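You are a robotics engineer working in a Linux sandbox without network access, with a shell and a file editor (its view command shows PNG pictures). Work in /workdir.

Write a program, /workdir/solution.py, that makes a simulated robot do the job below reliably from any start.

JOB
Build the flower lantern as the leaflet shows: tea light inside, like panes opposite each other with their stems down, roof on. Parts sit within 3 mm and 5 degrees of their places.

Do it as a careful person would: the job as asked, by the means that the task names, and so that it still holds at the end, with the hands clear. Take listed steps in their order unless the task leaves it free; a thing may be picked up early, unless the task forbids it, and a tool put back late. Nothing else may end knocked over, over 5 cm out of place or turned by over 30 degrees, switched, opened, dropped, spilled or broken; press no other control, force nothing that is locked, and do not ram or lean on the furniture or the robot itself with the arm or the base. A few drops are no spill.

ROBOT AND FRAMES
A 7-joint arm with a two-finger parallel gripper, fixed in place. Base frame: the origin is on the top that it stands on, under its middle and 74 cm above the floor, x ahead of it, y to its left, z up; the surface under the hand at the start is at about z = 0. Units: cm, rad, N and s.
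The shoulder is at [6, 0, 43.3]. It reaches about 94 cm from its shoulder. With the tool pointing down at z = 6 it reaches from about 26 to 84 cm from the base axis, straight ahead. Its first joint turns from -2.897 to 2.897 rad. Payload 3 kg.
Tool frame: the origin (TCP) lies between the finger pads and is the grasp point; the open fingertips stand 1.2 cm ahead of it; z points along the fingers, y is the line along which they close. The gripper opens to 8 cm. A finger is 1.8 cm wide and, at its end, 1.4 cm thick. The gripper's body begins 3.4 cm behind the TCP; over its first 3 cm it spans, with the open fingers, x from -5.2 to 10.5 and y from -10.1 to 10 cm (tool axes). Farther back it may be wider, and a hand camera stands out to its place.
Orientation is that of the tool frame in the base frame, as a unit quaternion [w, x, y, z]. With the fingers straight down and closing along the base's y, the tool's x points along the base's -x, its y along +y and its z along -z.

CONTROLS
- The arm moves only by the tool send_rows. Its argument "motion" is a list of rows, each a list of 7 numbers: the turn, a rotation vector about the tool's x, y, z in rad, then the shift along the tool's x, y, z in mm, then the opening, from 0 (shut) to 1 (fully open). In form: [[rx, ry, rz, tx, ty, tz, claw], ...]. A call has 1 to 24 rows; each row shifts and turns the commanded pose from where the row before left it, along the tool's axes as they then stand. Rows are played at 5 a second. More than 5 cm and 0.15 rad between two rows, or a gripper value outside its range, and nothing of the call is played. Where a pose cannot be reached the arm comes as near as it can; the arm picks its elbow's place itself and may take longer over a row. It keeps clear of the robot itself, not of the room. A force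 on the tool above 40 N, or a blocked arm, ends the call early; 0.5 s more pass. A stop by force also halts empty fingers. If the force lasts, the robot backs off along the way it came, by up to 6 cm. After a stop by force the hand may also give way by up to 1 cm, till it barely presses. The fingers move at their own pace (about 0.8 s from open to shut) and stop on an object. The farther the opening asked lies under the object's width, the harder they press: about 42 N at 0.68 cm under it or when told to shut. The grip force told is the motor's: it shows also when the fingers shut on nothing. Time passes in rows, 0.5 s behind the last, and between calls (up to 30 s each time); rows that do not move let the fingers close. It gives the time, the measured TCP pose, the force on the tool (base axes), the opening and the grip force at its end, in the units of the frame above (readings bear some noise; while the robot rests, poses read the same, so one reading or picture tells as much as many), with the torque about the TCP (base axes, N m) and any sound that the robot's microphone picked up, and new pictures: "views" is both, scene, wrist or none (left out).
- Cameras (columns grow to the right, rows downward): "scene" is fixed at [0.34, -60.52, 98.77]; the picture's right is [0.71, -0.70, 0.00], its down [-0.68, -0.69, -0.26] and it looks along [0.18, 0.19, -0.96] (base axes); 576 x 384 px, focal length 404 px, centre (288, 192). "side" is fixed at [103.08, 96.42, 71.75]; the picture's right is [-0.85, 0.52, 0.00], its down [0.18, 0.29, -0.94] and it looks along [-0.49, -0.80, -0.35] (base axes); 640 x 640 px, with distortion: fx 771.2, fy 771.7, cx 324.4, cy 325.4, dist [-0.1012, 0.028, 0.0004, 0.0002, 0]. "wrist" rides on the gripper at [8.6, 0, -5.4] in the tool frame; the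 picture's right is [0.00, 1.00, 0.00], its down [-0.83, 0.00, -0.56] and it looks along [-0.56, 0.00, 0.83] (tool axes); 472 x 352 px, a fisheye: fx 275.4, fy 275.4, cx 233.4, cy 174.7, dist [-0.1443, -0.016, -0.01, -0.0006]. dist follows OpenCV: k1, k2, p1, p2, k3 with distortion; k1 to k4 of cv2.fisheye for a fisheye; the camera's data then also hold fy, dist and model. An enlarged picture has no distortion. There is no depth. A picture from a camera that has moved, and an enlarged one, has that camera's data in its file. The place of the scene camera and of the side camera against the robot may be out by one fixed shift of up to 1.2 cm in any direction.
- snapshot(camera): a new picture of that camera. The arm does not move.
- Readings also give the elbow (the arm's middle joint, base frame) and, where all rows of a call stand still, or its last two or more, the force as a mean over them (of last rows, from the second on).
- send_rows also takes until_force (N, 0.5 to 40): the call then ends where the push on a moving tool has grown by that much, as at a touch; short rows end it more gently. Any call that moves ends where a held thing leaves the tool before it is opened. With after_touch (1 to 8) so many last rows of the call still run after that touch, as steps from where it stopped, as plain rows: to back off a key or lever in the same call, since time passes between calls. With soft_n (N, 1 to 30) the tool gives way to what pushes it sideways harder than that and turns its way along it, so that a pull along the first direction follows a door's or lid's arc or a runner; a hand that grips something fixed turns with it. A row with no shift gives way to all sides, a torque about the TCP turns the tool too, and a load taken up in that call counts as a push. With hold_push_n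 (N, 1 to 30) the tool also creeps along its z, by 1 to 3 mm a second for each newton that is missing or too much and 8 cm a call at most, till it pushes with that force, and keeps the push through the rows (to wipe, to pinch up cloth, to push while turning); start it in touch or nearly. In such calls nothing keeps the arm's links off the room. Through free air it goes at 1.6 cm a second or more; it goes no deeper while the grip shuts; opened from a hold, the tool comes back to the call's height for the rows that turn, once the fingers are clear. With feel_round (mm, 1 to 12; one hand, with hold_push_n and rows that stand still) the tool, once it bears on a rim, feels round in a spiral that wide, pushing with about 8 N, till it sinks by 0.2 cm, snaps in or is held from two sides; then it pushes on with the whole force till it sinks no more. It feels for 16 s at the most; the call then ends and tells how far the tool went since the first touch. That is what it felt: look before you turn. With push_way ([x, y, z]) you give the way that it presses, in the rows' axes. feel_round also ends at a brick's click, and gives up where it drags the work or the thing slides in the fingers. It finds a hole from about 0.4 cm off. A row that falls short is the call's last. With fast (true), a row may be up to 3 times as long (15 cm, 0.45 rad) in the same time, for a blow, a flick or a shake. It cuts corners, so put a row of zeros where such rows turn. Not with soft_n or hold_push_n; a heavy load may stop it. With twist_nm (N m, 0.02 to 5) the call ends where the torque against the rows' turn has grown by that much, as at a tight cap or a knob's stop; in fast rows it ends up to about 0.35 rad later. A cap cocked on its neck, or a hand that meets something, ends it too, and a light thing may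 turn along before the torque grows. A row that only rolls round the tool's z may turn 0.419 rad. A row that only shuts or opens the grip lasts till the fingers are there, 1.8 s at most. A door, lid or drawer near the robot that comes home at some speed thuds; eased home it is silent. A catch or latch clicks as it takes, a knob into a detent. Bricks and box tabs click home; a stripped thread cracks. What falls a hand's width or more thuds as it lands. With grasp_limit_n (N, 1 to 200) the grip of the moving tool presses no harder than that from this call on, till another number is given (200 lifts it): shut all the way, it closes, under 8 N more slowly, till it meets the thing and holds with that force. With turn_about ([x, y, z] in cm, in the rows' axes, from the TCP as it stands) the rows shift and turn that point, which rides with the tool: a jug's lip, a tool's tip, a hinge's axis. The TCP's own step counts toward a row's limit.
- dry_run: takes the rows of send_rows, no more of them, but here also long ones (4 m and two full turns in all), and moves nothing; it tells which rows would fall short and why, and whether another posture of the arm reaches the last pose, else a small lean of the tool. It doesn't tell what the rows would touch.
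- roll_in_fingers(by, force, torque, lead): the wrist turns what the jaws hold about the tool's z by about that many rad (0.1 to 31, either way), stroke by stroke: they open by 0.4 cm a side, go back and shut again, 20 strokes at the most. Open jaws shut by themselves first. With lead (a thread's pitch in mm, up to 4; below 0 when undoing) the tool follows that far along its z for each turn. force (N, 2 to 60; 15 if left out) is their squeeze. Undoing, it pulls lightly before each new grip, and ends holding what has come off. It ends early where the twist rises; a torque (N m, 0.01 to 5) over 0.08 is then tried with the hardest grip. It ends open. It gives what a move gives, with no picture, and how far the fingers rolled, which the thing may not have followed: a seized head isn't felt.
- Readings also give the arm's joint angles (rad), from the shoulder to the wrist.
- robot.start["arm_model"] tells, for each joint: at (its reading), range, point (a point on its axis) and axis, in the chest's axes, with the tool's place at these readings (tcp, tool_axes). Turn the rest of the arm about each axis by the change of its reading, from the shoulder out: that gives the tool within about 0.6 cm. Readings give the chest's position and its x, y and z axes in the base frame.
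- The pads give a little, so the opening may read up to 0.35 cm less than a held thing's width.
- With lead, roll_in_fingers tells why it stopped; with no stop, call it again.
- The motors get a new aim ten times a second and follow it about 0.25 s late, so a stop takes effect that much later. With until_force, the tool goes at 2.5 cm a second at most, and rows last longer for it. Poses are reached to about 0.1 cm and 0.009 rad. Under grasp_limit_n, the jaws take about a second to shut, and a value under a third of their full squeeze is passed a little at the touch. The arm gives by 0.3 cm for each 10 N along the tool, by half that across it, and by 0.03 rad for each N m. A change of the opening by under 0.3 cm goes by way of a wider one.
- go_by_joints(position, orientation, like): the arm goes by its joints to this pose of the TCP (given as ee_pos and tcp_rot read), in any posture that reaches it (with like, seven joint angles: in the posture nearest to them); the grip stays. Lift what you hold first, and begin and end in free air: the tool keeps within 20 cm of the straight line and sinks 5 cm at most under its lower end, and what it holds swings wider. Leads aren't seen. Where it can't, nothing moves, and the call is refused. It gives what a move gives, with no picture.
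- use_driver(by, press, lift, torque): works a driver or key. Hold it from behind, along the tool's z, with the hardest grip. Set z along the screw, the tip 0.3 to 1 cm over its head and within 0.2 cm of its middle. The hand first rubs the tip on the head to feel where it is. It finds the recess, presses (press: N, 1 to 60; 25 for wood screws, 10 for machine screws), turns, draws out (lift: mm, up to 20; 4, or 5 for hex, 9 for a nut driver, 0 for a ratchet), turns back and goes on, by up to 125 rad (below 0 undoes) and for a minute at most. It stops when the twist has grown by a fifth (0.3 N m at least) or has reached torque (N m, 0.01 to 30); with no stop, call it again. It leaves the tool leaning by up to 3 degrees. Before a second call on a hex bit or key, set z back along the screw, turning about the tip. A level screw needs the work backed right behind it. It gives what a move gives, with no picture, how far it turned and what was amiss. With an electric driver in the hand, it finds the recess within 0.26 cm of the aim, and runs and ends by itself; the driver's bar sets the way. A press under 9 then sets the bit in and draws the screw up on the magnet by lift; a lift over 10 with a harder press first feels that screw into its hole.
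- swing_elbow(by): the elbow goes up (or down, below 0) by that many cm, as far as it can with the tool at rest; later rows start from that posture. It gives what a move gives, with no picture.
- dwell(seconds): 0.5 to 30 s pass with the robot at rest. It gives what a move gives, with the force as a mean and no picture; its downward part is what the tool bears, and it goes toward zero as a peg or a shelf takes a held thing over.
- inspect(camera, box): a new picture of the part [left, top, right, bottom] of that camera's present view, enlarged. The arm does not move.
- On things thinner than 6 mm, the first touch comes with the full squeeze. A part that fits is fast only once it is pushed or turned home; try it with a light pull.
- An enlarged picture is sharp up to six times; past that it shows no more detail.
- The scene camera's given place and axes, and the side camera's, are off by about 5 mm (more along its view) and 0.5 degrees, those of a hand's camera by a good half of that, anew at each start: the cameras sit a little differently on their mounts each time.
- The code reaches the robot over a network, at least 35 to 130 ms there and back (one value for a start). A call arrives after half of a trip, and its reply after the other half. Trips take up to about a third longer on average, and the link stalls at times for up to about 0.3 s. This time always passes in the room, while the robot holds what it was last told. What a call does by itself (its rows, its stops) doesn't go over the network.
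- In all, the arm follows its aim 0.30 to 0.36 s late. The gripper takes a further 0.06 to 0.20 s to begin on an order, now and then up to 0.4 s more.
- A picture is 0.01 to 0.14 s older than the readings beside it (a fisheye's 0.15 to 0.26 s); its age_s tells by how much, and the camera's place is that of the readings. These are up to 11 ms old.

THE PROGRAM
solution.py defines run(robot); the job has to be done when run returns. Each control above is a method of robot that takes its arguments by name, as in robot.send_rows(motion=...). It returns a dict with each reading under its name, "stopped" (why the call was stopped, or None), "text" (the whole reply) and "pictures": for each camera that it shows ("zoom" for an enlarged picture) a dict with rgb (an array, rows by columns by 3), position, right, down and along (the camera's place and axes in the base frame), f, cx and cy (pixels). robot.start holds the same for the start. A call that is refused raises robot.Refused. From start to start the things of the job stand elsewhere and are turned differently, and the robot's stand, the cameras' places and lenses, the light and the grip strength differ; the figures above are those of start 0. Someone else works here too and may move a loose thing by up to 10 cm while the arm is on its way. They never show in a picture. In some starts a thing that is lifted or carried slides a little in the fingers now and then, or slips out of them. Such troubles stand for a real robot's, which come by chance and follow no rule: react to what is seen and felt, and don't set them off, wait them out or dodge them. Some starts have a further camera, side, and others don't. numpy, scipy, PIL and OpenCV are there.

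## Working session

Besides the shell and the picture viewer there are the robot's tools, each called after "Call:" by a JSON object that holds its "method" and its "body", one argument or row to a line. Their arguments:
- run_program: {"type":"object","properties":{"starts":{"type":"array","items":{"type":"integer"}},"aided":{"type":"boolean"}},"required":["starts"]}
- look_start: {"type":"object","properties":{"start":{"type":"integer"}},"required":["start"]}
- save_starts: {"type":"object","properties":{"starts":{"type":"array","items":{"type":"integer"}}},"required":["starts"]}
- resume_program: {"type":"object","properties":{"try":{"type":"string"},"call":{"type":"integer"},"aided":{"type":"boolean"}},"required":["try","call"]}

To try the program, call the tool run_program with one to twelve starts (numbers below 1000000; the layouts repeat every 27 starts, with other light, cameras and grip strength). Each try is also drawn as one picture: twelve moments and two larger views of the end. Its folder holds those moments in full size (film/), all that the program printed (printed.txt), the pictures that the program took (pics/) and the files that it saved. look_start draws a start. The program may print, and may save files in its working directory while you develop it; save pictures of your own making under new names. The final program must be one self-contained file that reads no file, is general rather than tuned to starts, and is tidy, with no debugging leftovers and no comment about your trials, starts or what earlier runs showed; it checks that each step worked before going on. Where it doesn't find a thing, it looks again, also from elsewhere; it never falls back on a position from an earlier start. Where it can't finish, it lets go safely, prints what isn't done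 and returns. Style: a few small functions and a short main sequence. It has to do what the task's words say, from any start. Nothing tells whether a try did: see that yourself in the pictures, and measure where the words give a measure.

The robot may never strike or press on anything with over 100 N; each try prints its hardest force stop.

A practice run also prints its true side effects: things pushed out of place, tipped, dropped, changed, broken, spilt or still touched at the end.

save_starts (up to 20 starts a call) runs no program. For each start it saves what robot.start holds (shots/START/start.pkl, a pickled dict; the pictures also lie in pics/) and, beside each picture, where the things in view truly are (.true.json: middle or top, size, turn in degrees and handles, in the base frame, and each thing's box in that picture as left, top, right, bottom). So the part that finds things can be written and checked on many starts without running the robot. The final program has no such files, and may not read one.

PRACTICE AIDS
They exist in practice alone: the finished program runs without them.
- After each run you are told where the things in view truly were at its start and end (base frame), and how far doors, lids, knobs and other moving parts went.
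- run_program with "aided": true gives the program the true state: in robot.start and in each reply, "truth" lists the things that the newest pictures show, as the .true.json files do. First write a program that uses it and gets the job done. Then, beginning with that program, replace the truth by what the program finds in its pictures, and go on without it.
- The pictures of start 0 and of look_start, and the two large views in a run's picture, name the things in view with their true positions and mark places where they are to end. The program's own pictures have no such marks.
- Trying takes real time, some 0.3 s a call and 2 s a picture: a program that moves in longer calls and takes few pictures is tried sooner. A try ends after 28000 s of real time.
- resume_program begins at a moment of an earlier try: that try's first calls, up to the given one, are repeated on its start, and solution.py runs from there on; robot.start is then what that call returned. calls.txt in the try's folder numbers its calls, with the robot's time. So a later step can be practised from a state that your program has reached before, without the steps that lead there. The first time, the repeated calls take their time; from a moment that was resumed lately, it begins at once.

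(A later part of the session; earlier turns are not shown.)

```bash
cd /workdir && grep -v "^   " runs/012_start5/log.txt | cut -c1-230
```

```text
LOC confirm leaflet NO 0.25 pic [0] f275 [26.5 33.  13.2] d [0. 0. 0.] [ 0.  0. -0.] ERR [-13.3  -14.3   -0.05] yaw -150.6 tilt 0
LOC confirm leaflet NO 0.27 pic [0] f275 [23.  36.5 13.2] d [0. 0. 0.] [ 0.  0. -0.] ERR [-16.8  -10.8   -0.05] yaw -141.4 tilt 0
LOC confirm leaflet NO 0.22 pic [0] f275 [23.5 30.  13.2] d [0. 0. 0.] [0. 0. 0.] ERR [-16.3  -17.3   -0.05] yaw -173.5 tilt 0
LOC confirm base ok 0.94 pic [0] f275 [37.3  9.   1.6] d [-0.05  0.24  0.  ] [0.    0.    0.078] ERR [-0.35  0.08 -0.05] yaw -0.0 tilt 0
LOC confirm base ok 0.95 pic [2] f683 [37.3  9.   1.6] d [ 0.   -0.06  0.  ] [ 0.  0. -0.] ERR [-0.29  0.08 -0.05] yaw -0.0 tilt 0
LOC confirm roof ok 0.84 pic [0] f275 [ 6.1 32.2  2.8] d [0.17 0.41 0.  ] [0.    0.    0.021] ERR [-0.28 -0.18  0.  ] yaw -0.3 tilt 0
LOC confirm roof ok 0.59 pic [3] f653 [ 6.3 32.3  2.8] d [ 0.07 -0.15  0.  ] [0.    0.    0.012] ERR [-0.13 -0.12  0.  ] yaw 0.4 tilt 0
LOC confirm pane rack ok 0.59 pic [0] f275 [-19.8  34.1   1.5] d [-0.43  0.77  0.  ] [0.    0.    0.031] 
LOC confirm pane rack ok 0.62 pic [4] f262 [-19.8  34.1   1.5] d [0.04 0.06 0.  ] [0.    0.    0.024] 
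LOC confirm post holder ok 0.74 pic [0] f275 [21.6 17.4  1.5] d [-0.67  0.3   0.  ] [ 0.     0.    -0.037] ERR [-0.23 -0.09  0.  ] yaw -0.2 tilt 0
LOC confirm post holder ok 0.63 pic [5] f832 [21.5 17.5  1.5] d [0.05 0.03 0.  ] [0.    0.    0.005] ERR [-0.25 -0.03  0.  ] yaw 0.1 tilt 0
LOC confirm tea light ok 0.76 pic [0] f275 [51.2 26.4  1.9] d [-0.26 -0.05  0.  ] [0. 0. 0.] ERR [-0.56  0.05  0.  ] yaw -1.5 tilt 0
LOC confirm tea light ok 0.79 pic [6] f1557 [51.4 26.4  1.9] d [ 0.17 -0.05  0.  ] [0. 0. 0.] ERR [-0.39  0.    0.  ] yaw -1.5 tilt 0
LOC confirm leaflet NO 0.23 pic [7] f275 [26.5 33.  13.2] d [0. 0. 0.] [ 0.  0. -0.] 
LOC confirm leaflet NO 0.24 pic [7] f275 [23.  36.5 13.2] d [0. 0. 0.] [ 0.  0. -0.] 
LOC confirm leaflet ok 0.52 pic [9] f275 [39.5 47.7 13.2] d [0.24 1.19 0.  ] [ 0.     0.    -0.034] ERR [-0.25  0.42 -0.05] yaw 1.2 tilt 0
LOC confirm leaflet ok 0.76 pic [11] f275 [39.6 47.4 13.2] d [ 0.05 -0.33  0.  ] [ 0.     0.    -0.024] ERR [-0.16  0.1  -0.05] yaw -0.1 tilt 0
SURVEY ['base', 'roof', 'pane rack', 'post holder', 'tea light', 'leaflet', 'post', 'post', 'post', 'post', 'fern pane', 'fern pane', 'fern pane', 'fern pane']
CALIBRATE [ 8.656  0.149 -5.724] ERR [-0.    0.02 -0.05] yaw -0.1 tilt 0
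LOC take_stock post ok 0.89 pic [15] f490 [19.6 21.2  7.2] d [ 0.13 -0.26  0.  ] [ 0.     0.    -0.006] ERR [ 0.04 -0.03 -0.05] yaw -0.3 tilt 0
LOC take_stock post ok 0.91 pic [15] f490 [18.2 15.4  7.2] d [ 0.15 -0.24  0.  ] [-0.    -0.    -1.573] ERR [ 0.08  0.06 -0.05] yaw -0.1 tilt 0
LOC take_stock post ok 0.90 pic [15] f490 [24.  13.9  7.2] d [ 0.13 -0.23  0.  ] [ 0.     0.    -0.011] ERR [-0.    0.01 -0.05] yaw -0.6 tilt 0
LOC take_stock post ok 0.83 pic [15] f490 [25.5 19.7  7.2] d [ 0.13 -0.25  0.  ] [0.    0.    1.565] ERR [ 0.05  0.02 -0.05] yaw -0.2 tilt 0
LOC take_stock fern pane NO 0.37 pic [16] f439 [-13.2  34.2   6. ] d [0. 0. 0.] [0. 0. 0.] ERR [-77.15  13.97  -0.05] yaw 77.2 tilt 0
LOC take_stock fern pane NO 0.39 pic [16] f439 [-17.6  34.2   6. ] d [0. 0. 0.] [0. 0. 0.] ERR [-81.55  13.95  -0.05] yaw 77.2 tilt 0
LOC take_stock fern pane NO 0.44 pic [16] f439 [-22.   34.1   6. ] d [0. 0. 0.] [0. 0. 0.] ERR [-85.95  13.94  -0.05] yaw 77.2 tilt 0
LOC take_stock fern pane ok 0.50 pic [16] f439 [-26.7  34.3   6. ] d [ 0.2   0.26 -0.  ] [0.    0.    0.001] ERR [-90.61  14.12  -0.05] yaw 77.3 tilt 0
READ_FLOWER False fern pane [-26.7  34.3   6. ]
LOC take_stock fern pane NO 0.24 pic [17] f438 [-13.2  34.2   6. ] d [0. 0. 0.] [0. 0. 0.] ERR [-77.15  13.97  -0.05] yaw 77.2 tilt 0
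LOC take_stock fern pane NO 0.09 pic [17] f438 [-17.6  34.2   6. ] d [0. 0. 0.] [0. 0. 0.] ERR [-81.55  13.95  -0.05] yaw 77.2 tilt 0
LOC take_stock fern pane NO 0.46 pic [17] f438 [-22.   34.1   6. ] d [0. 0. 0.] [0. 0. 0.] ERR [-85.95  13.94  -0.05] yaw 77.2 tilt 0
LOC take_stock fern pane NO 0.42 pic [17] f438 [-26.7  34.3   6. ] d [0. 0. 0.] [0. 0. 0.] ERR [-90.61  14.12  -0.05] yaw 77.3 tilt 0
LOC take_stock fern pane ok 0.59 pic [18] f493 [-13.7  34.1   6. ] d [-0.03  0.4   0.  ] [ 0.     0.    -0.006] ERR [-77.55  13.94  -0.05] yaw 76.9 tilt 0
READ_FLOWER False fern pane [-13.7  34.1   6. ]
LOC take_stock fern pane NO 0.49 pic [18] f493 [-17.6  34.2   6. ] d [0. 0. 0.] [0. 0. 0.] ERR [-81.55  13.95  -0.05] yaw 77.2 tilt 0
LOC take_stock fern pane NO 0.45 pic [18] f493 [-22.   34.1   6. ] d [0. 0. 0.] [0. 0. 0.] ERR [-85.95  13.94  -0.05] yaw 77.2 tilt 0
LOC take_stock fern pane NO 0.42 pic [18] f493 [-26.7  34.3   6. ] d [0. 0. 0.] [0. 0. 0.] ERR [-90.61  14.12  -0.05] yaw 77.3 tilt 0
PLAN_GRIP tea light h 1.9 lean 0.00 q [ 0.32  0.71  0.15  2.19 -0.38  0.26  0.41]
LOC pick tea light NO 0.03 pic [19] f998 [51.4 26.4  1.9] d [0. 0. 0.] [ 0.  0. -0.] ERR [ 5.11 -1.9   0.  ] yaw 0.0 tilt 0
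Trouble: the tea light isn't where it was
LOC confirm leaflet NO 0.28 pic [20] f275 [21.  19.5 13.2] d [0. 0. 0.] [0. 0. 0.] 
LOC confirm base ok 0.95 pic [20] f275 [37.5  9.   1.6] d [0.   0.02 0.  ] [ 0.     0.    -0.007] ERR [-0.12  0.11 -0.05] yaw -0.3 tilt 0
LOC confirm base ok 0.94 pic [22] f969 [37.5  8.9  1.5] d [-0.05 -0.07  0.  ] [0.    0.    0.002] ERR [-0.05  0.05 -0.05] yaw -0.2 tilt 0
LOC confirm roof ok 0.67 pic [20] f275 [ 6.3 32.4  2.8] d [0.36 0.28 0.  ] [0.    0.    0.033] ERR [-0.13 -0.    0.  ] yaw 0.4 tilt 0
LOC confirm roof ok 0.83 pic [23] f244 [ 6.3 32.3  2.8] d [-0.08 -0.09  0.  ] [0.    0.    0.002] ERR [-0.05 -0.09  0.  ] yaw 0.5 tilt 0
LOC confirm pane rack ok 0.89 pic [20] f275 [65.3 13.8  1.5] d [0.4 0.2 0. ] [ 0.     0.    -0.088] 
LOC confirm pane rack ok 0.87 pic [24] f588 [65.4 13.8  1.5] d [ 0.08 -0.07  0.  ] [ 0.     0.    -0.002] 
LOC confirm post holder ok 0.74 pic [20] f275 [21.8 17.4  1.5] d [-0.62  0.01  0.  ] [0.    0.    0.114] 
LOC confirm post holder ok 0.56 pic [25] f792 [21.7 17.5  1.5] d [0.08 0.08 0.  ] [0.    0.    0.012] 
LOC confirm tea light ok 0.71 pic [20] f275 [46.2 28.3  1.9] d [-0.25 -0.24  0.  ] [0. 0. 0.] ERR [-0.05 -0.04  0.  ] yaw 0.0 tilt 0
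LOC confirm tea light ok 0.70 pic [26] f1412 [46.3 28.3  1.9] d [0.04 0.06 0.  ] [0. 0. 0.] ERR [-0.01  0.02  0.  ] yaw 0.0 tilt 0
LOC confirm leaflet ok 0.51 pic [27] f275 [39.7 47.7 13.2] d [0.43 1.14 0.  ] [ 0.     0.    -0.032] ERR [-0.06  0.39 -0.05] yaw 1.3 tilt 0
LOC confirm leaflet ok 0.61 pic [29] f275 [39.9 47.5 13.2] d [ 0.14 -0.26  0.  ] [ 0.     0.    -0.031] ERR [ 0.11  0.16 -0.05] yaw -0.4 tilt 0
SURVEY ['base', 'roof', 'pane rack', 'post holder', 'tea light', 'leaflet', 'post', 'post', 'post', 'post', 'fern pane', 'fern pane', 'fern pane', 'fern pane']
LOC take_stock post ok 0.89 pic [30] f492 [19.6 21.2  7.2] d [ 0.02 -0.06  0.  ] [ 0.     0.    -0.004] ERR [-0.02 -0.03 -0.05] yaw -0.2 tilt 0
LOC take_stock post ok 0.92 pic [30] f492 [18.1 15.4  7.2] d [ 0.03 -0.06  0.  ] [-0.    -0.    -1.572] ERR [ 0.03  0.05 -0.05] yaw -0.1 tilt 0
LOC take_stock post ok 0.91 pic [30] f492 [24.  13.9  7.2] d [ 0.04 -0.07  0.  ] [ 0.     0.    -0.007] ERR [-0.04  0.01 -0.05] yaw -0.4 tilt 0
LOC take_stock post ok 0.85 pic [30] f492 [25.4 19.7  7.2] d [ 0.03 -0.07  0.  ] [0.    0.    1.567] ERR [ 0.02  0.02 -0.05] yaw -0.2 tilt 0
LOC take_stock fern pane ok 0.71 pic [31] f460 [67.   7.3  6. ] d [ 0.1  -0.03  0.  ] [ 0.     0.    -0.013] ERR [ 0.12 -0.07 -0.05] yaw -0.6 tilt 0
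READ_FLOWER True fern pane [67.   7.3  6. ]
LOC take_stock fern pane ok 0.72 pic [31] f460 [66.  11.6  6. ] d [ 0.09  0.   -0.  ] [ 0.     0.    -0.009] ERR [ 0.09  0.05 -0.05] yaw -0.3 tilt 0
READ_FLOWER True daisy pane [66.  11.6  6. ]
LOC take_stock fern pane ok 0.71 pic [31] f460 [65.  15.9  6. ] d [ 0.11 -0.02 -0.  ] [ 0.     0.    -0.003] ERR [ 0.11  0.01 -0.05] yaw 0.0 tilt 0
READ_FLOWER True fern pane [65.  15.9  6. ]
LOC take_stock fern pane ok 0.79 pic [31] f460 [64.  20.2  6. ] d [ 0.05 -0.05 -0.  ] [0.    0.    0.001] ERR [ 0.06 -0.05 -0.05] yaw 0.3 tilt 0
READ_FLOWER True daisy pane [64.  20.2  6. ]
LOC seated tea light ok 0.70 pic [32] f1572 [37.4  8.8  4.6] d [-0.2  -0.    0.06] [-0.001 -0.005 -0.   ] ERR [ -8.87 -19.53   2.66] yaw -1.7 tilt 0
PLAN_GRIP post h 10.2 lean 0.00 q [ 1.17  0.34 -0.53  2.59 -2.56 -0.31 -1.21]
LOC pick post ok 0.81 pic [33] f664 [25.4 19.7  7.1] d [0.   0.03 0.  ] [-0.     0.     0.001] ERR [ 0.   -0.01 -0.05] yaw -0.2 tilt 0
LOC see_held post ok 0.92 pic [34] f427 [25.6 19.7 11.5] d [ 0.   -0.01 -0.04] [-0.005 -0.001 -0.001] ERR [ 0.01 -0.03 -0.03] yaw -0.2 tilt 0
LOC see_held post ok 0.83 pic [35] f427 [33.1  5.  12. ] d [-0.03 -0.02  0.01] [-0.003  0.003  0.001] ERR [-0.01  0.07 -0.03] yaw -0.2 tilt 0
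LOC put base ok 0.80 pic [36] f468 [37.6  9.   1.6] d [ 0.03 -0.02  0.  ] [0. 0. 0.] ERR [-0.03  0.08 -0.05] yaw -0.2 tilt 0
LOWER False post [0.03 0.07 1.55] yaw 0.0 up [0.    0.004]
LOC see_held post ok 0.84 pic [37] f426 [33.2  5.1 10.2] d [-0.  0. -0.] [-0.     0.    -0.001] ERR [-0.02  0.07  0.02] yaw -0.2 tilt 0
LOC put base ok 0.75 pic [38] f436 [37.6  9.   1.5] d [ 0.01 -0.07  0.  ] [0.    0.    0.002] ERR [ 0.04  0.08 -0.05] yaw -0.1 tilt 0
LOWER False post [-0.08 -0.02  1.38] yaw -0.1 up [ 0.001 -0.004]
LOC see_held post ok 0.85 pic [39] f426 [33.1  5.1 10.3] d [ 0.   -0.01 -0.  ] [-0.002 -0.     0.   ] ERR [ 0.04  0.01 -0.04] yaw -0.2 tilt 1
LOC put base ok 0.77 pic [40] f435 [37.6  9.   1.5] d [-0.01  0.05  0.  ] [0. 0. 0.] ERR [-0.01  0.08 -0.05] yaw -0.1 tilt 0
LOWER True post [ 0.   -0.03 -0.06] yaw -0.1 up [-0.001 -0.001]
LOC seated post ok 0.71 pic [41] f691 [33.2  4.9  7.1] d [ 0.02 -0.06  0.01] [ 0.001  0.    -0.001] ERR [-0.   -0.06  0.01] yaw -0.1 tilt 0
PLAN_GRIP post h 10.2 lean 0.00 q [ 1.36  0.29 -0.52  2.67 -2.56 -0.26 -1.03]
LOC pick post ok 0.85 pic [42] f668 [19.6 21.1  7.1] d [-0.03  0.    0.  ] [ 0.    -0.     0.006] ERR [-0.02 -0.06 -0.05] yaw 0.1 tilt 0
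LOC see_held post ok 0.88 pic [43] f426 [19.5 21.1 11.6] d [ 0.02  0.01 -0.01] [ 0.003 -0.003 -0.002] ERR [-0.02  0.01 -0.03] yaw -0.0 tilt 0
LOC see_held post ok 0.72 pic [44] f427 [42.  13.  11.9] d [-0.01 -0.   -0.04] [ 0.    -0.005  0.003] ERR [ 0.03 -0.04 -0.07] yaw 0.3 tilt 0
LOC put base ok 0.88 pic [45] f195 [37.6  9.   1.5] d [-0.02  0.    0.  ] [ 0.     0.    -0.001] ERR [-0.01  0.06 -0.05] yaw -0.1 tilt 0
LOWER True post [ 0.01  0.04 -0.08] yaw -0.0 up [ 0.001 -0.003]
LOC seated post ok 0.69 pic [46] f688 [42.  12.9  7. ] d [-0.01  0.04 -0.1 ] [ 0.002 -0.002  0.001] ERR [ 0.03 -0.01 -0.1 ] yaw -0.1 tilt 0
PLAN_GRIP post h 10.2 lean 0.00 q [ 0.3   0.24  0.55  2.75  2.53 -0.22 -1.45]
LOC pick post ok 0.54 pic [47] f660 [23.9 13.9  7.1] d [-0.03  0.05  0.  ] [-0.     0.     0.003] ERR [ 0.01 -0.01 -0.05] yaw -0.2 tilt 0
LOC see_held post ok 0.81 pic [48] f427 [23.9 13.8 11.6] d [-0.02 -0.06 -0.04] [ 0.005 -0.002  0.001] ERR [ 0.03 -0.05 -0.04] yaw -0.2 tilt 0
LOC see_held post ok 0.82 pic [49] f427 [41.5  4.5 11.9] d [ 0.02 -0.01 -0.  ] [-0.001 -0.002 -0.   ] ERR [ 0.02 -0.06 -0.07] yaw -0.2 tilt 0
LOC put base ok 0.84 pic [50] f181 [37.6  8.9  1.5] d [-0.03  0.02  0.  ] [0.    0.    0.002] ERR [-0.03  0.04 -0.05] yaw -0.0 tilt 0
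LOWER True post [-0.01  0.   -0.08] yaw -0.2 up [ 0.003 -0.   ]
LOC seated post ok 0.78 pic [51] f681 [41.5  4.5  7. ] d [-0.05  0.   -0.1 ] [ 0.     0.002 -0.005] ERR [ 0.04 -0.02 -0.1 ] yaw -0.3 tilt 0
PLAN_GRIP post h 10.2 lean 0.33 q [ 0.43  0.36  0.01  2.71 -2.58 -0.39 -3.01]
LOC pick post ok 0.65 pic [52] f828 [18.  15.4  7.1] d [-0.11 -0.01  0.  ] [ 0.    -0.    -0.002] ERR [-0.08 -0.03 -0.05] yaw -0.2 tilt 0
LOC see_held post ok 0.65 pic [53] f503 [18.1 15.3 11.5] d [0.04 0.03 0.02] [-0.002  0.002 -0.   ] ERR [-0.   -0.01  0.  ] yaw -0.3 tilt 0
LOC see_held post ok 0.79 pic [54] f506 [33.6 13.4 11.9] d [-0.   -0.   -0.05] [-0.002 -0.001  0.001] ERR [ 0.05 -0.01 -0.05] yaw 0.2 tilt 0
LOC put base ok 0.72 pic [55] f194 [37.6  9.   1.5] d [ 0.02 -0.01  0.  ] [ 0.  0. -0.] ERR [-0.02  0.05 -0.05] yaw -0.0 tilt 0
LOWER False post [ 0.08 -0.06  1.52] yaw 0.2 up [-0.001 -0.004]
LOC see_held post ok 0.80 pic [56] f505 [33.6 13.3 10.2] d [ 0.   -0.01  0.  ] [-0.     0.004  0.002] ERR [0.01 0.03 0.02] yaw 0.3 tilt 0
LOC put base ok 0.74 pic [57] f193 [37.6  9.   1.5] d [ 0. -0.  0.] [ 0.  0. -0.] ERR [-0.02  0.05 -0.05] yaw -0.0 tilt 0
LOWER True post [ 0.03 -0.02 -0.07] yaw -0.1 up [0.003 0.006]
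LOC seated post ok 0.76 pic [58] f852 [33.6 13.4  7.2] d [-0.06  0.02  0.1 ] [ 0.002  0.001 -0.   ] ERR [0.03 0.12 0.1 ] yaw -0.0 tilt 0
PLAN_GRIP fern pane h 8.5 lean 0.00 q [-0.18  0.69  0.29  1.93 -0.35  0.57 -3.01]
LOC pick fern pane ok 0.72 pic [59] f485 [66.9  7.4  6. ] d [-0.07  0.06  0.  ] [ 0.    -0.     0.009] ERR [ 0.04 -0.02 -0.05] yaw -0.1 tilt 0
LOC see_held fern pane ok 0.78 pic [60] f391 [66.8  7.4 10.4] d [-0.01 -0.06 -0.04] [-0.001 -0.006  0.003] ERR [-0.01 -0.01 -0.04] yaw 0.1 tilt 0
LOC see_held fern pane ok 0.78 pic [61] f392 [41.8  8.8 21.7] d [ 0.   -0.   -0.01] [ 0.001 -0.002 -0.002] ERR [-0.01  0.05 -0.03] yaw -0.1 tilt 0
LOC put base ok 0.78 pic [62] f396 [37.6  8.9  1.5] d [-0.01 -0.02  0.  ] [ 0.     0.    -0.001] ERR [-0.    0.05 -0.05] yaw -0.1 tilt 0
LOWER True fern pane [ 0.02  0.11 -0.04] yaw 0.0 up [-0.008  0.003]
LOC seated fern pane ok 0.77 pic [63] f506 [41.8  8.7  7.9] d [-0.01  0.03  0.03] [-0.003 -0.001 -0.001] ERR [ 0.04  0.03 -0.02] yaw -0.2 tilt 0
PLAN_GRIP fern pane h 8.5 lean 0.00 q [ 0.25  0.65  0.02  1.96 -0.02  0.53  0.05]
LOC pick fern pane ok 0.73 pic [64] f485 [65.  15.9  6. ] d [-0.01  0.    0.  ] [-0.  0.  0.] ERR [ 0.1   0.01 -0.05] yaw 0.0 tilt 0
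LOC see_held fern pane ok 0.83 pic [65] f390 [65.  15.8 10.5] d [-0.06  0.05 -0.02] [0.004 0.005 0.002] ERR [ 0.01  0.07 -0.02] yaw 0.1 tilt 0
LOC see_held fern pane ok 0.82 pic [66] f389 [33.4  9.2 21.7] d [ 0.01 -0.03 -0.01] [-0.003 -0.003  0.003] ERR [-0.04 -0.01 -0.04] yaw 0.0 tilt 0
LOC put base ok 0.84 pic [67] f388 [37.6  9.   1.5] d [0.05 0.01 0.  ] [0.    0.    0.004] ERR [-0.01  0.09 -0.05] yaw 0.1 tilt 0
LOWER True fern pane [-0.06  0.02 -0.03] yaw -0.1 up [0.001 0.004]
LOC seated fern pane ok 0.71 pic [68] f502 [33.4  9.2  7.9] d [ 0.02 -0.01  0.02] [ 0.001  0.003 -0.003] ERR [-0.02 -0.13 -0.03] yaw -0.0 tilt 0
PLAN_GRIP daisy pane h 8.5 lean 0.00 q [ 0.33  0.66  0.01  1.95 -0.01  0.54  0.11]
LOC pick daisy pane ok 0.72 pic [69] f483 [64.  20.2  6. ] d [0.05 0.04 0.  ] [-0.     0.    -0.003] ERR [ 0.1   0.   -0.05] yaw 0.1 tilt 0
LOC see_held daisy pane ok 0.76 pic [70] f386 [63.9 20.3 10.4] d [-0.05  0.12  0.07] [ 0.005 -0.    -0.002] ERR [-0.02 -0.02  0.07] yaw -0.0 tilt 0
LOC see_held daisy pane ok 0.76 pic [71] f386 [37.8 13.2 21.5] d [ 0.09 -0.01 -0.16] [-0.    -0.023  0.002] ERR [-0.04 -0.02 -0.08] yaw 0.3 tilt 0
LOC put base ok 0.84 pic [72] f376 [37.6  9.   1.5] d [-0.03  0.02  0.  ] [ 0.     0.    -0.003] ERR [-0.03  0.07 -0.05] yaw -0.0 tilt 0
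LOWER True daisy pane [-0.01 -0.04 -0.06] yaw 0.1 up [-0.003  0.003]
LOC seated daisy pane ok 0.82 pic [73] f510 [37.8 13.1  7.9] d [ 0.04 -0.01  0.06] [0.001 0.003 0.002] ERR [ 0.04 -0.05  0.01] yaw 0.1 tilt 0
PLAN_GRIP daisy pane h 8.5 lean 0.00 q [ 0.17  0.65  0.02  1.96 -0.03  0.53 -0.01]
LOC pick daisy pane ok 0.72 pic [74] f487 [66.  11.6  6. ] d [0. 0. 0.] [0.    0.    0.004] ERR [ 0.1   0.05 -0.05] yaw -0.1 tilt 0
LOC see_held daisy pane ok 0.82 pic [75] f390 [66.  11.7 10.4] d [-0.07  0.   -0.02] [ 0.003  0.007 -0.002] ERR [ 0.05 -0.03 -0.06] yaw -0.2 tilt 0
LOC see_held daisy pane ok 0.79 pic [76] f389 [37.4  4.8 21.7] d [-0.    0.01 -0.  ] [ 0.002  0.    -0.002] ERR [ 0.07 -0.01  0.01] yaw -0.0 tilt 0
LOC put base ok 0.79 pic [77] f390 [37.6  8.9  1.5] d [-0.03 -0.03  0.  ] [0.    0.    0.001] ERR [-0.    0.04 -0.05] yaw 0.0 tilt 0
LOWER True daisy pane [ 0.05 -0.03 -0.02] yaw -0.1 up [ 0.002 -0.004]
LOC seated daisy pane ok 0.74 pic [78] f502 [37.4  4.8  8.1] d [0.06 0.01 0.24] [-0.001 -0.007  0.002] ERR [0.01 0.06 0.19] yaw 0.2 tilt 0
PLAN_GRIP roof h 4.5 lean 0.00 q [ 1.44  0.58  0.26  2.39  2.5  -0.24  0.29]
LOC pick roof ok 0.79 pic [79] f258 [ 6.4 32.5  2.8] d [ 0.15 -0.01 -0.  ] [ 0.     0.    -0.001] ERR [-0.02  0.06 -0.  ] yaw 0.5 tilt 0
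Trouble: the roof has slipped out
LOC confirm leaflet NO 0.12 pic [80] f275 [13.5 32.5 13.2] d [0. 0. 0.] [0. 0. 0.] 
LOC confirm base NO 0.10 pic [80] f275 [ 35.  -11.    1.6] d [0. 0. 0.] [0. 0. 0.] ERR [ -2.6  -19.9   -0.05] yaw 3.0 tilt 0
LOC confirm base NO 0.11 pic [80] f275 [ 40.5 -11.5   1.6] d [-0.  0.  0.] [0. 0. 0.] ERR [  2.9  -20.4   -0.05] yaw -13.7 tilt 0
LOC confirm base NO 0.11 pic [80] f275 [ 35.  -15.5   1.6] d [0. 0. 0.] [0. 0. 0.] ERR [ -2.6  -24.4   -0.05] yaw 12.2 tilt 0
LOC confirm roof ok 0.69 pic [80] f275 [ 7.  32.4  2.8] d [0.39 0.55 0.  ] [0.    0.    0.034] ERR [-0.03  0.11  0.  ] yaw 0.1 tilt 0
LOC confirm roof ok 0.88 pic [82] f244 [ 7.  32.4  2.8] d [-0.05 -0.06  0.  ] [0.    0.    0.006] ERR [0.02 0.06 0.  ] yaw 0.4 tilt 0
LOC confirm pane rack ok 0.93 pic [80] f275 [65.4 13.9  1.5] d [0.93 0.21 0.  ] [ 0.     0.    -0.011] 
LOC confirm pane rack ok 0.93 pic [83] f601 [65.4 13.9  1.5] d [ 0.07 -0.09  0.  ] [0.    0.    0.001] 
LOC confirm post holder ok 0.77 pic [80] f275 [21.7 17.7  1.5] d [ 0.25 -0.16  0.  ] [0.    0.    0.033] 
LOC confirm post holder ok 0.77 pic [84] f783 [21.7 17.6  1.5] d [-0.1  0.   0. ] [0.   0.   0.01] 
LOC confirm leaflet ok 0.51 pic [85] f275 [39.7 47.6 13.2] d [0.42 1.06 0.  ] [ 0.     0.    -0.037] ERR [-0.05  0.32 -0.05] yaw 1.0 tilt 0
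LOC confirm leaflet ok 0.60 pic [87] f275 [39.9 47.5 13.2] d [ 0.13 -0.18  0.  ] [ 0.     0.    -0.027] ERR [ 0.1   0.16 -0.05] yaw -0.5 tilt 0
LOC confirm base ok 0.61 pic [85] f275 [37.5  8.9  1.6] d [0.37 0.02 0.  ] [ 0.     0.    -0.029] ERR [-0.11 -0.03 -0.05] yaw -1.6 tilt 0
LOC confirm base ok 0.67 pic [88] f237 [37.6  8.9  1.6] d [ 0.07 -0.09  0.  ] [0.    0.    0.018] ERR [-0.01  0.04 -0.05] yaw -0.5 tilt 0
SURVEY ['roof', 'pane rack', 'post holder', 'leaflet', 'base', 'tea light', 'post', 'post', 'post', 'post', 'fern pane', 'fern pane', 'daisy pane', 'daisy pane', 'post', 'post', 'post', 'post', 'fern pane', 'fern pane', 'fern pane
LOC seated roof NO 0.17 pic [89] f554 [37.6  8.9 15.1] d [0. 0. 0.] [ 0.  0. -0.] ERR [ 30.59 -23.36  12.28] yaw -2.5 tilt 0
PLAN_GRIP roof h 4.7 lean 0.20 q [ 1.35  0.39  0.09  2.72 -0.7   0.24  0.05]
LOC pick roof ok 0.87 pic [90] f322 [ 7.  32.4  2.8] d [ 0.03 -0.02 -0.  ] [-0.     0.     0.001] ERR [ 0.03  0.09 -0.  ] yaw 0.4 tilt 0
LOC see_held roof ok 0.93 pic [91] f142 [ 7.1 32.4  7.1] d [-0.01 -0.01 -0.05] [-0.003  0.003  0.002] ERR [ 0.    0.04 -0.11] yaw 0.5 tilt 0
LOC see_held roof ok 0.87 pic [92] f142 [37.6  8.9 19.3] d [-0.03 -0.01  0.05] [-0.001  0.005  0.001] ERR [-0.04  0.03 -0.01] yaw 0.7 tilt 0
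LOC put base ok 0.96 pic [93] f368 [37.6  8.9  1.6] d [-0.01  0.    0.  ] [0.    0.    0.005] ERR [-0.02  0.03 -0.05] yaw -0.2 tilt 0
LOWER True roof [-0.01 -0.05  0.  ] yaw -0.1 up [-0.003 -0.001]
LOC seated roof ok 0.80 pic [94] f335 [37.5  8.9 15.1] d [-0.05 -0.07  0.02] [-0.003  0.008  0.   ] ERR [ 0.05 -0.03  0.  ] yaw -0.2 tilt 0
The lantern is built.
```

```bash
cd /workdir && grep -v "^   " runs/012_start0/log.txt | cut -c1-210 | head -120
```

```text
LOC confirm leaflet ok 0.61 pic [0] f275 [ 54.1 -40.1  13.2] d [0.27 1.57 0.  ] [0.   0.   0.01] ERR [ 0.09  0.07 -0.05] yaw -0.4 tilt 0
LOC confirm leaflet ok 0.64 pic [2] f177 [ 54.1 -40.1  13.2] d [-0.03  0.05  0.  ] [ 0.     0.    -0.008] ERR [ 0.14  0.1  -0.05] yaw -0.9 tilt 0
LOC confirm base NO 0.47 pic [0] f275 [ 18.  -41.5   1.6] d [0. 0. 0.] [ 0.  0. -0.] ERR [-2.1  -0.4  -0.05] yaw 0.8 tilt 0
LOC confirm base ok 0.55 pic [0] f275 [ 20.9 -40.9   1.6] d [-1.15 -0.16  0.  ] [ 0.     0.    -0.021] ERR [ 0.82  0.17 -0.05] yaw -0.4 tilt 0
LOC confirm base ok 0.52 pic [3] f542 [ 20.9 -40.9   1.6] d [-0.02  0.06  0.  ] [0.    0.    0.006] ERR [ 0.79  0.23 -0.05] yaw -0.1 tilt 0
LOC confirm roof ok 0.58 pic [0] f275 [24.1 -4.2  2.8] d [ 0.65 -0.05  0.  ] [ 0.     0.    -0.077] ERR [-1.2  -0.44  0.  ] yaw 0.1 tilt 0
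LOC confirm roof NO 0.45 pic [4] f684 [24.1 -4.2  2.8] d [-0.  0.  0.] [0. 0. 0.] ERR [-1.2  -0.44  0.  ] yaw 0.1 tilt 0
LOC confirm roof NO 0.45 pic [0] f275 [27.  -7.   2.8] d [ 0. -0.  0.] [0. 0. 0.] ERR [ 1.7 -3.2  0. ] yaw 4.5 tilt 0
LOC confirm roof NO 0.46 pic [0] f275 [ 26.  -22.5   2.8] d [0. 0. 0.] [0. 0. 0.] ERR [  0.7 -18.7   0. ] yaw -25.9 tilt 0
LOC confirm pane rack NO 0.43 pic [0] f275 [ 24.  -22.5   1.5] d [0. 0. 0.] [0. 0. 0.] 
LOC confirm pane rack NO 0.35 pic [0] f275 [ 70.5 -70.    1.5] d [0. 0. 0.] [ 0.  0. -0.] 
LOC confirm pane rack NO 0.35 pic [0] f275 [ 28.  -23.    1.5] d [0. 0. 0.] [ 0.  0. -0.] 
LOC confirm post holder ok 0.51 pic [0] f275 [ 26.5 -22.6   1.5] d [ 0.37 -1.44  0.  ] [0.    0.    0.081] ERR [-0.42  0.14 -0.  ] yaw -2.0 tilt 0
LOC confirm post holder ok 0.62 pic [5] f957 [ 26.8 -22.6   1.5] d [ 0.01 -0.35  0.  ] [0.    0.    0.031] ERR [-0.07  0.08 -0.  ] yaw -0.3 tilt 0
LOC confirm tea light ok 0.80 pic [0] f275 [ 33.1 -41.4   1.9] d [1.59 0.08 0.  ] [ 0.  0. -0.] ERR [-0.01 -0.02  0.  ] yaw -0.0 tilt 0
LOC confirm tea light ok 0.77 pic [6] f1498 [ 33.  -41.4   1.9] d [-0.07  0.04  0.  ] [ 0.  0. -0.] ERR [-0.08  0.03  0.  ] yaw -0.0 tilt 0
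LOC confirm roof ok 0.55 pic [7] f275 [24.1 -4.3  2.8] d [ 0.59 -0.13  0.  ] [ 0.     0.    -0.072] ERR [-1.22 -0.54  0.  ] yaw 0.4 tilt 0
LOC confirm roof NO 0.49 pic [9] f889 [24.1 -4.3  2.8] d [0. 0. 0.] [0. 0. 0.] ERR [-1.22 -0.54  0.  ] yaw 0.4 tilt 0
LOC confirm roof NO 0.38 pic [7] f275 [27.  -7.   2.8] d [ 0. -0.  0.] [0. 0. 0.] ERR [ 1.7 -3.2  0. ] yaw 4.5 tilt 0
LOC confirm roof NO 0.35 pic [7] f275 [29.  -2.   2.8] d [0. 0. 0.] [0. 0. 0.] ERR [3.7 1.8 0. ] yaw -0.1 tilt 0
LOC confirm roof ok 0.58 pic [10] f275 [24.2 -4.1  2.8] d [0.79 0.01 0.  ] [ 0.     0.    -0.074] ERR [-1.1  -0.33  0.  ] yaw 0.3 tilt 0
LOC confirm roof NO 0.45 pic [12] f800 [24.2 -4.1  2.8] d [0. 0. 0.] [0. 0. 0.] ERR [-1.1  -0.33  0.  ] yaw 0.3 tilt 0
LOC confirm roof NO 0.45 pic [10] f275 [27.  -7.   2.8] d [ 0. -0.  0.] [0. 0. 0.] ERR [ 1.7 -3.2  0. ] yaw 4.5 tilt 0
LOC confirm roof ok 0.63 pic [10] f275 [26.5 -3.2  2.8] d [-0.97  0.32  0.  ] [ 0.     0.    -0.083] ERR [1.2  0.64 0.  ] yaw -0.3 tilt 0
LOC confirm roof NO 0.47 pic [13] f853 [26.5 -3.2  2.8] d [-0. -0.  0.] [ 0.  0. -0.] ERR [1.2  0.64 0.  ] yaw -0.3 tilt 0
LOC confirm pane rack NO 0.34 pic [10] f275 [ 70.5 -70.    1.5] d [0. 0. 0.] [ 0.  0. -0.] 
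LOC confirm pane rack ok 0.61 pic [10] f275 [ 25.9 -64.    1.5] d [-0.44  0.19  0.  ] [ 0.     0.    -0.016] 
LOC confirm pane rack ok 0.58 pic [14] f474 [ 25.9 -64.    1.5] d [ 0.   -0.02  0.  ] [ 0.     0.    -0.004] 
LOC confirm roof ok 0.55 pic [15] f275 [24.2 -4.3  2.8] d [ 0.68 -0.12  0.  ] [ 0.     0.    -0.081] ERR [-1.14 -0.5   0.  ] yaw -0.1 tilt 0
LOC confirm roof NO 0.48 pic [17] f858 [24.2 -4.3  2.8] d [0. 0. 0.] [0. 0. 0.] ERR [-1.14 -0.5   0.  ] yaw -0.1 tilt 0
LOC confirm roof NO 0.36 pic [15] f275 [27.  -7.   2.8] d [ 0. -0.  0.] [0. 0. 0.] ERR [ 1.7 -3.2  0. ] yaw 4.5 tilt 0
LOC confirm roof NO 0.37 pic [15] f275 [29.  -2.   2.8] d [0. 0. 0.] [0. 0. 0.] ERR [3.7 1.8 0. ] yaw -0.1 tilt 0
LOC confirm roof ok 0.74 pic [18] f275 [23.3 -3.4  2.8] d [0.3  1.09 0.  ] [0.    0.    0.011] ERR [-2.03  0.4   0.  ] yaw 5.1 tilt 0
LOC confirm roof NO 0.48 pic [20] f530 [23.3 -3.4  2.8] d [-0.  0.  0.] [0. 0. 0.] ERR [-2.03  0.4   0.  ] yaw 5.1 tilt 0
LOC confirm roof NO 0.49 pic [18] f275 [27.  -7.   2.8] d [ 0. -0.  0.] [0. 0. 0.] ERR [ 1.7 -3.2  0. ] yaw 4.5 tilt 0
LOC confirm roof NO 0.40 pic [18] f275 [29.  -2.   2.8] d [0. 0. 0.] [0. 0. 0.] ERR [3.7 1.8 0. ] yaw -0.1 tilt 0
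LOC confirm roof ok 0.85 pic [21] f275 [25.2 -4.   2.8] d [ 1.74 -0.31  0.  ] [ 0.     0.    -0.081] ERR [-0.11 -0.17  0.  ] yaw -0.1 tilt 0
LOC confirm roof ok 0.88 pic [23] f472 [25.2 -4.   2.8] d [-0.02 -0.01  0.  ] [ 0.     0.    -0.004] ERR [-0.13 -0.19 -0.  ] yaw -0.4 tilt 0
SURVEY ['leaflet', 'base', 'post holder', 'tea light', 'pane rack', 'roof', 'post', 'post', 'post', 'post', 'fern pane', 'fern pane', 'fern pane', 'fern pane']
CALIBRATE [ 8.642  0.049 -5.216] ERR [ 0.04 -0.01 -0.05] yaw -0.1 tilt 0
LOC take_stock post ok 0.91 pic [27] f490 [ 24.5 -19.2   7.2] d [-0.09 -0.08  0.  ] [0.    0.    3.137] ERR [-0.02 -0.04 -0.05] yaw -0.5 tilt 0
LOC take_stock post ok 0.87 pic [27] f490 [ 23.3 -25.1   7.2] d [-0.07 -0.01  0.  ] [-0.    -0.    -1.582] ERR [-0.06 -0.01 -0.05] yaw -0.9 tilt 0
LOC take_stock post ok 0.83 pic [27] f490 [ 29.3 -26.2   7.2] d [-0.09 -0.04  0.  ] [ 0.     0.    -0.008] ERR [-0.03  0.   -0.05] yaw -0.7 tilt 0
LOC take_stock post ok 0.87 pic [27] f490 [ 30.4 -20.3   7.2] d [-0.11 -0.06  0.  ] [-0.    -0.    -1.575] ERR [-0.04 -0.02 -0.05] yaw -0.5 tilt 0
LOC take_stock fern pane NO 0.46 pic [28] f461 [ 32.3 -62.3   6. ] d [0. 0. 0.] [0. 0. 0.] ERR [ 1.84  0.56 -0.05] yaw 0.3 tilt 0
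LOC take_stock fern pane NO 0.33 pic [28] f461 [ 28.1 -63.4   6. ] d [0. 0. 0.] [0. 0. 0.] ERR [ 1.78  0.57 -0.05] yaw 0.3 tilt 0
LOC take_stock fern pane NO 0.31 pic [28] f461 [ 23.8 -64.5   6. ] d [0. 0. 0.] [0. 0. 0.] ERR [ 1.82  0.59 -0.05] yaw 0.3 tilt 0
LOC take_stock fern pane NO 0.28 pic [28] f461 [ 19.6 -65.6   6. ] d [0. 0. 0.] [0. 0. 0.] ERR [-2.45 -0.5  -0.05] yaw 0.3 tilt 0
LOC take_stock fern pane NO 0.45 pic [29] f461 [ 32.3 -62.3   6. ] d [0. 0. 0.] [0. 0. 0.] ERR [ 1.84  0.56 -0.05] yaw 0.3 tilt 0
LOC take_stock fern pane NO 0.38 pic [29] f461 [ 28.1 -63.4   6. ] d [0. 0. 0.] [0. 0. 0.] ERR [ 1.78  0.57 -0.05] yaw 0.3 tilt 0
LOC take_stock fern pane NO 0.33 pic [29] f461 [ 23.8 -64.5   6. ] d [0. 0. 0.] [0. 0. 0.] ERR [ 1.82  0.59 -0.05] yaw 0.3 tilt 0
LOC take_stock fern pane NO 0.25 pic [29] f461 [ 19.6 -65.6   6. ] d [0. 0. 0.] [0. 0. 0.] ERR [-2.45 -0.5  -0.05] yaw 0.3 tilt 0
LOC take_stock fern pane NO 0.22 pic [30] f462 [ 32.3 -62.3   6. ] d [0. 0. 0.] [0. 0. 0.] ERR [ 1.84  0.56 -0.05] yaw 0.3 tilt 0
LOC take_stock fern pane NO 0.36 pic [30] f462 [ 28.1 -63.4   6. ] d [0. 0. 0.] [0. 0. 0.] ERR [ 1.78  0.57 -0.05] yaw 0.3 tilt 0
LOC take_stock fern pane NO 0.42 pic [30] f462 [ 23.8 -64.5   6. ] d [0. 0. 0.] [0. 0. 0.] ERR [ 1.82  0.59 -0.05] yaw 0.3 tilt 0
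LOC take_stock fern pane NO 0.17 pic [30] f462 [ 19.6 -65.6   6. ] d [0. 0. 0.] [0. 0. 0.] ERR [-2.45 -0.5  -0.05] yaw 0.3 tilt 0
PLAN_GRIP tea light h 1.9 lean 0.00 q [-0.83  0.66 -0.1   2.3   0.34  0.19  1.37]
LOC pick tea light ok 0.60 pic [31] f975 [ 33.1 -41.4   1.9] d [ 0.04 -0.01  0.  ] [-0.  0. -0.] ERR [-0.04  0.02 -0.  ] yaw -0.0 tilt 0
LOC see_held tea light ok 0.62 pic [32] f701 [ 33.1 -41.4   6.3] d [0.03 0.04 0.1 ] [ 0.01  -0.013  0.   ] ERR [-0.01  0.05  0.13] yaw -0.0 tilt 0
LOC see_held tea light ok 0.65 pic [33] f691 [ 20.1 -41.1   8.2] d [0.02 0.01 0.01] [ 0.002 -0.004 -0.   ] ERR [0.   0.02 0.12] yaw -0.0 tilt 1
LOC put base ok 0.84 pic [34] f212 [ 20.1 -41.1   1.5] d [-0.06  0.04  0.  ] [ 0.     0.    -0.001] ERR [-0.03  0.02 -0.05] yaw -0.2 tilt 0
LOWER True tea light [-0.    0.    0.14] yaw 0.1 up [-0.005 -0.   ]
LOC seated tea light ok 0.66 pic [35] f1000 [ 20.1 -41.1   4.6] d [0.03 0.01 0.09] [-0.001  0.002 -0.   ] ERR [0.   0.02 0.09] yaw -0.2 tilt 0
PLAN_GRIP post h 10.2 lean 0.00 q [-0.24  0.19 -0.47  2.83  0.53  0.17  0.53]
LOC pick post ok 0.78 pic [36] f640 [ 29.2 -26.2   7.1] d [0.   0.03 0.  ] [-0.    -0.     0.003] ERR [-0.05  0.01 -0.05] yaw -0.5 tilt 0
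LOC see_held post ok 0.74 pic [37] f434 [ 29.2 -26.3  11.5] d [0.02 0.   0.01] [-0.005 -0.006  0.005] ERR [-0.06  0.01  0.03] yaw -0.3 tilt 0
LOC see_held post ok 0.73 pic [38] f432 [ 25.1 -44.3  11.9] d [-0.   -0.01 -0.  ] [-0.003 -0.    -0.003] ERR [-0.04 -0.06  0.02] yaw -0.4 tilt 0
LOC put base ok 0.88 pic [39] f194 [ 20.1 -41.1   1.5] d [ 0.06 -0.01  0.  ] [0.    0.    0.001] ERR [ 0.03  0.02 -0.05] yaw -0.1 tilt 0
LOWER True post [ 0.01  0.01 -0.05] yaw -0.3 up [-0.002  0.003]
LOC seated post ok 0.64 pic [40] f665 [ 25.1 -44.2   7. ] d [-0.    0.03 -0.07] [ 0.    -0.     0.013] ERR [-0.07 -0.05 -0.07] yaw 0.6 tilt 0
PLAN_GRIP post h 10.2 lean 0.33 q [-0.76  0.14  0.09  2.76 -0.32  0.55 -0.19]
LOC pick post ok 0.83 pic [41] f784 [ 30.4 -20.3   7.1] d [0.01 0.02 0.  ] [ 0.    -0.    -0.001] ERR [-0.03 -0.01 -0.05] yaw -0.5 tilt 0
LOC see_held post ok 0.85 pic [42] f517 [ 30.5 -20.3  11.5] d [ 0.01  0.01 -0.  ] [ 0.003 -0.001 -0.   ] ERR [-0.    0.02  0.02] yaw -0.5 tilt 0
LOC see_held post ok 0.85 pic [43] f516 [ 15.1 -37.9  12. ] d [-0.04  0.01  0.03] [0.001 0.001 0.001] ERR [-0.03 -0.   -0.02] yaw 0.1 tilt 0
LOC put base ok 0.86 pic [44] f312 [ 20.1 -41.1   1.5] d [-0.02 -0.05  0.  ] [ 0.     0.    -0.002] ERR [ 0.02 -0.04 -0.05] yaw -0.2 tilt 0
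LOWER True post [-0.02 -0.03 -0.04] yaw -0.2 up [ 0.001 -0.004]
LOC seated post ok 0.86 pic [45] f821 [ 15.  -37.9   7.1] d [-0.09 -0.02  0.03] [0.002 0.004 0.003] ERR [-0.05  0.09  0.03] yaw -0.0 tilt 0
PLAN_GRIP post h 10.2 lean 0.33 q [-0.93  0.11 -0.07  2.82  0.5   0.51  0.29]
LOC pick post ok 0.67 pic [46] f784 [ 23.4 -25.1   7.1] d [0.03 0.02 0.  ] [-0.     0.     0.009] ERR [-0.02  0.01 -0.05] yaw -0.4 tilt 0
LOC see_held post ok 0.76 pic [47] f516 [ 23.3 -25.2  11.4] d [-0.03 -0.04 -0.09] [ 0.01  -0.002  0.001] ERR [-0.06 -0.03 -0.07] yaw -0.3 tilt 0
LOC see_held post ok 0.69 pic [48] f515 [ 17.  -46.2  12. ] d [ 0.03 -0.   -0.05] [ 0.004 -0.003  0.003] ERR [-0.03 -0.09 -0.15] yaw 0.0 tilt 1
LOC put base ok 0.92 pic [49] f172 [ 20.1 -41.1   1.5] d [ 0. -0.  0.] [0.    0.    0.003] ERR [ 0.02 -0.04 -0.05] yaw -0.1 tilt 0
LOWER True post [ 0.01 -0.   -0.16] yaw 0.1 up [-0.004 -0.001]
LOC seated post ok 0.70 pic [50] f808 [ 16.9 -46.1   7.1] d [-0.01  0.05 -0.02] [ 0.001 -0.003 -0.008] ERR [-0.07 -0.04 -0.02] yaw -0.5 tilt 0
PLAN_GRIP post h 10.2 lean 0.00 q [-0.42  0.32 -0.55  2.62 -2.54 -0.29  0.23]
LOC pick post ok 0.65 pic [51] f637 [ 24.5 -19.2   7.1] d [-0.03  0.03  0.  ] [ 0.    -0.     0.005] ERR [ 0.01 -0.01 -0.05] yaw -0.2 tilt 0
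LOC see_held post ok 0.58 pic [52] f434 [ 24.5 -19.2  11.5] d [0.01 0.03 0.04] [-0.002 -0.006  0.005] ERR [-0.04 -0.02 -0.02] yaw 0.0 tilt 1
LOC see_held post ok 0.87 pic [53] f434 [ 23.3 -36.2  11.9] d [-0.01  0.01 -0.03] [-0.005 -0.006  0.002] ERR [ 0.04 -0.05 -0.08] yaw 0.1 tilt 0
LOC put base ok 0.85 pic [54] f110 [ 20.1 -41.1   1.5] d [0.01 0.04 0.  ] [0.    0.    0.001] ERR [ 0.02  0.   -0.05] yaw 0.0 tilt 0
LOWER True post [ 0.02  0.05 -0.07] yaw 0.0 up [-0.004 -0.001]
LOC seated post ok 0.88 pic [55] f665 [ 23.3 -36.1   7.1] d [ 0.02  0.03 -0.05] [-0.002 -0.003  0.002] ERR [-0.02 -0.   -0.05] yaw 0.1 tilt 0
Trouble: no fern pane is to be seen
LOC confirm leaflet NO 0.23 pic [56] f275 [ 29.  -16.   13.2] d [0. 0. 0.] [ 0.  0. -0.] ERR [-25.    24.2   -0.05] yaw -115.6 tilt 0
LOC confirm leaflet NO 0.20 pic [56] f275 [ 34.5 -47.   13.2] d [-0.  0.  0.] [0. 0. 0.] ERR [-19.5   -6.8   -0.05] yaw 72.4 tilt 0
LOC confirm leaflet NO 0.24 pic [56] f275 [23.  -1.  13.2] d [0. 0. 0.] [0. 0. 0.] ERR [-31.    39.2   -0.05] yaw 44.9 tilt 0
LOC confirm base ok 0.82 pic [56] f275 [ 20.1 -41.1   1.6] d [ 0.07 -0.16  0.  ] [ 0.     0.    -0.013] ERR [ 0.01 -0.04 -0.05] yaw 0.0 tilt 0
LOC confirm base ok 0.85 pic [58] f791 [ 20.1 -41.1   1.6] d [0.01 0.07 0.  ] [ 0.     0.    -0.001] ERR [ 0.01  0.03 -0.05] yaw -0.0 tilt 0
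LOC confirm roof ok 0.68 pic [56] f275 [25.3 -3.7  2.8] d [-0.02  0.3   0.  ] [ 0.     0.    -0.089] ERR [0.04 0.06 0.  ] yaw -0.6 tilt 0
LOC confirm roof ok 0.79 pic [59] f536 [25.4 -3.8  2.8] d [-0.   -0.07  0.  ] [0.   0.   0.01] ERR [ 0.07 -0.01  0.  ] yaw 0.0 tilt 0
LOC confirm pane rack ok 0.92 pic [56] f275 [ 28.3 -63.5   1.5] d [-0.52 -0.15  0.  ] [ 0.     0.    -0.023] 
LOC confirm pane rack ok 0.85 pic [60] f554 [ 28.3 -63.5   1.5] d [-0.02 -0.02  0.  ] [0.    0.    0.003] 
LOC confirm post holder ok 0.91 pic [56] f275 [ 26.9 -22.8   1.5] d [ 0.79 -0.26  0.  ] [0.    0.    0.026] ERR [ 0.02 -0.08  0.  ] yaw -0.6 tilt 0
LOC confirm post holder ok 0.91 pic [61] f804 [ 26.9 -22.7   1.5] d [0.08 0.02 0.  ] [0.    0.    0.002] ERR [0.02 0.01 0.  ] yaw -0.4 tilt 0
LOC confirm leaflet ok 0.58 pic [62] f275 [ 54.  -40.2  13.2] d [0.38 1.51 0.  ] [0.    0.    0.013] 
LOC confirm leaflet ok 0.65 pic [64] f200 [ 54.1 -40.3  13.2] d [0.06 0.06 0.  ] [ 0.     0.    -0.013] 
SURVEY ['base', 'tea light', 'post', 'post', 'post', 'post', 'roof', 'pane rack', 'post holder', 'leaflet', 'post', 'post', 'post', 'post', 'fern pane', 'fern pane', 'fern pane', 'fern pane']
LOC take_stock fern pane ok 0.77 pic [65] f458 [ 34.8 -61.9   6. ] d [-0.02 -0.05  0.  ] [ 0.     0.    -0.001] ERR [-0.04 -0.05 -0.05] yaw 0.2 tilt 0
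READ_FLOWER True daisy pane [ 34.8 -61.9   6. ]
LOC take_stock fern pane ok 0.77 pic [65] f458 [ 30.5 -62.9   6. ] d [ 0.01 -0.07  0.  ] [0.    0.    0.009] ERR [ 0.01 -0.   -0.05] yaw 0.8 tilt 0
READ_FLOWER True fern pane [ 30.5 -62.9   6. ]
LOC take_stock fern pane ok 0.66 pic [65] f458 [ 26.2 -64.    6. ] d [ 0.03 -0.07  0.  ] [0.    0.    0.004] ERR [-0.06  0.03 -0.05] yaw 0.5 tilt 0
READ_FLOWER True daisy pane [ 26.2 -64.    6. ]
LOC take_stock fern pane ok 0.71 pic [65] f458 [ 21.9 -65.    6.1] d [0.07 0.01 0.  ] [0.    0.    0.013] ERR [-0.11  0.06 -0.05] yaw 1.0 tilt 0
READ_FLOWER True fern pane [ 21.9 -65.    6.1]
LOC seated fern pane NO 0.26 pic [66] f992 [ 21.  -45.2   7.9] d [0. 0. 0.] [ 0.  0. -0.] ERR [-5.25 18.83  1.75] yaw 89.0 tilt 0
PLAN_GRIP fern pane h 8.5 lean 0.00 q [-1.19  0.8  -0.01  1.67  0.01  0.67  0.11]
LOC pick fern pane ok 0.66 pic [67] f474 [ 30.4 -62.6   6. ] d [0.37 0.01 0.  ] [-0.    -0.    -0.011] ERR [-0.09  0.35 -0.05] yaw 0.2 tilt 0
LOC see_held fern pane ok 0.64 pic [68] f393 [ 30.5 -62.8  10.5] d [-0.33 -0.    0.09] [-0.005  0.028  0.   ] ERR [0.03 0.15 0.1 ] yaw 0.2 tilt 0
LOC see_held fern pane ok 0.70 pic [69] f401 [ 21.1 -45.2  21.7] d [-0.03  0.03 -0.01] [ 0.002  0.001 -0.   ] ERR [-0.11 -0.01  0.05] yaw -0.2 tilt 1
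LOC put base ok 0.88 pic [70] f394 [ 20.1 -41.1   1.6] d [-0.02 -0.05  0.  ] [ 0.  0. -0.] ERR [-0.   -0.02 -0.05] yaw -0.1 tilt 0
```

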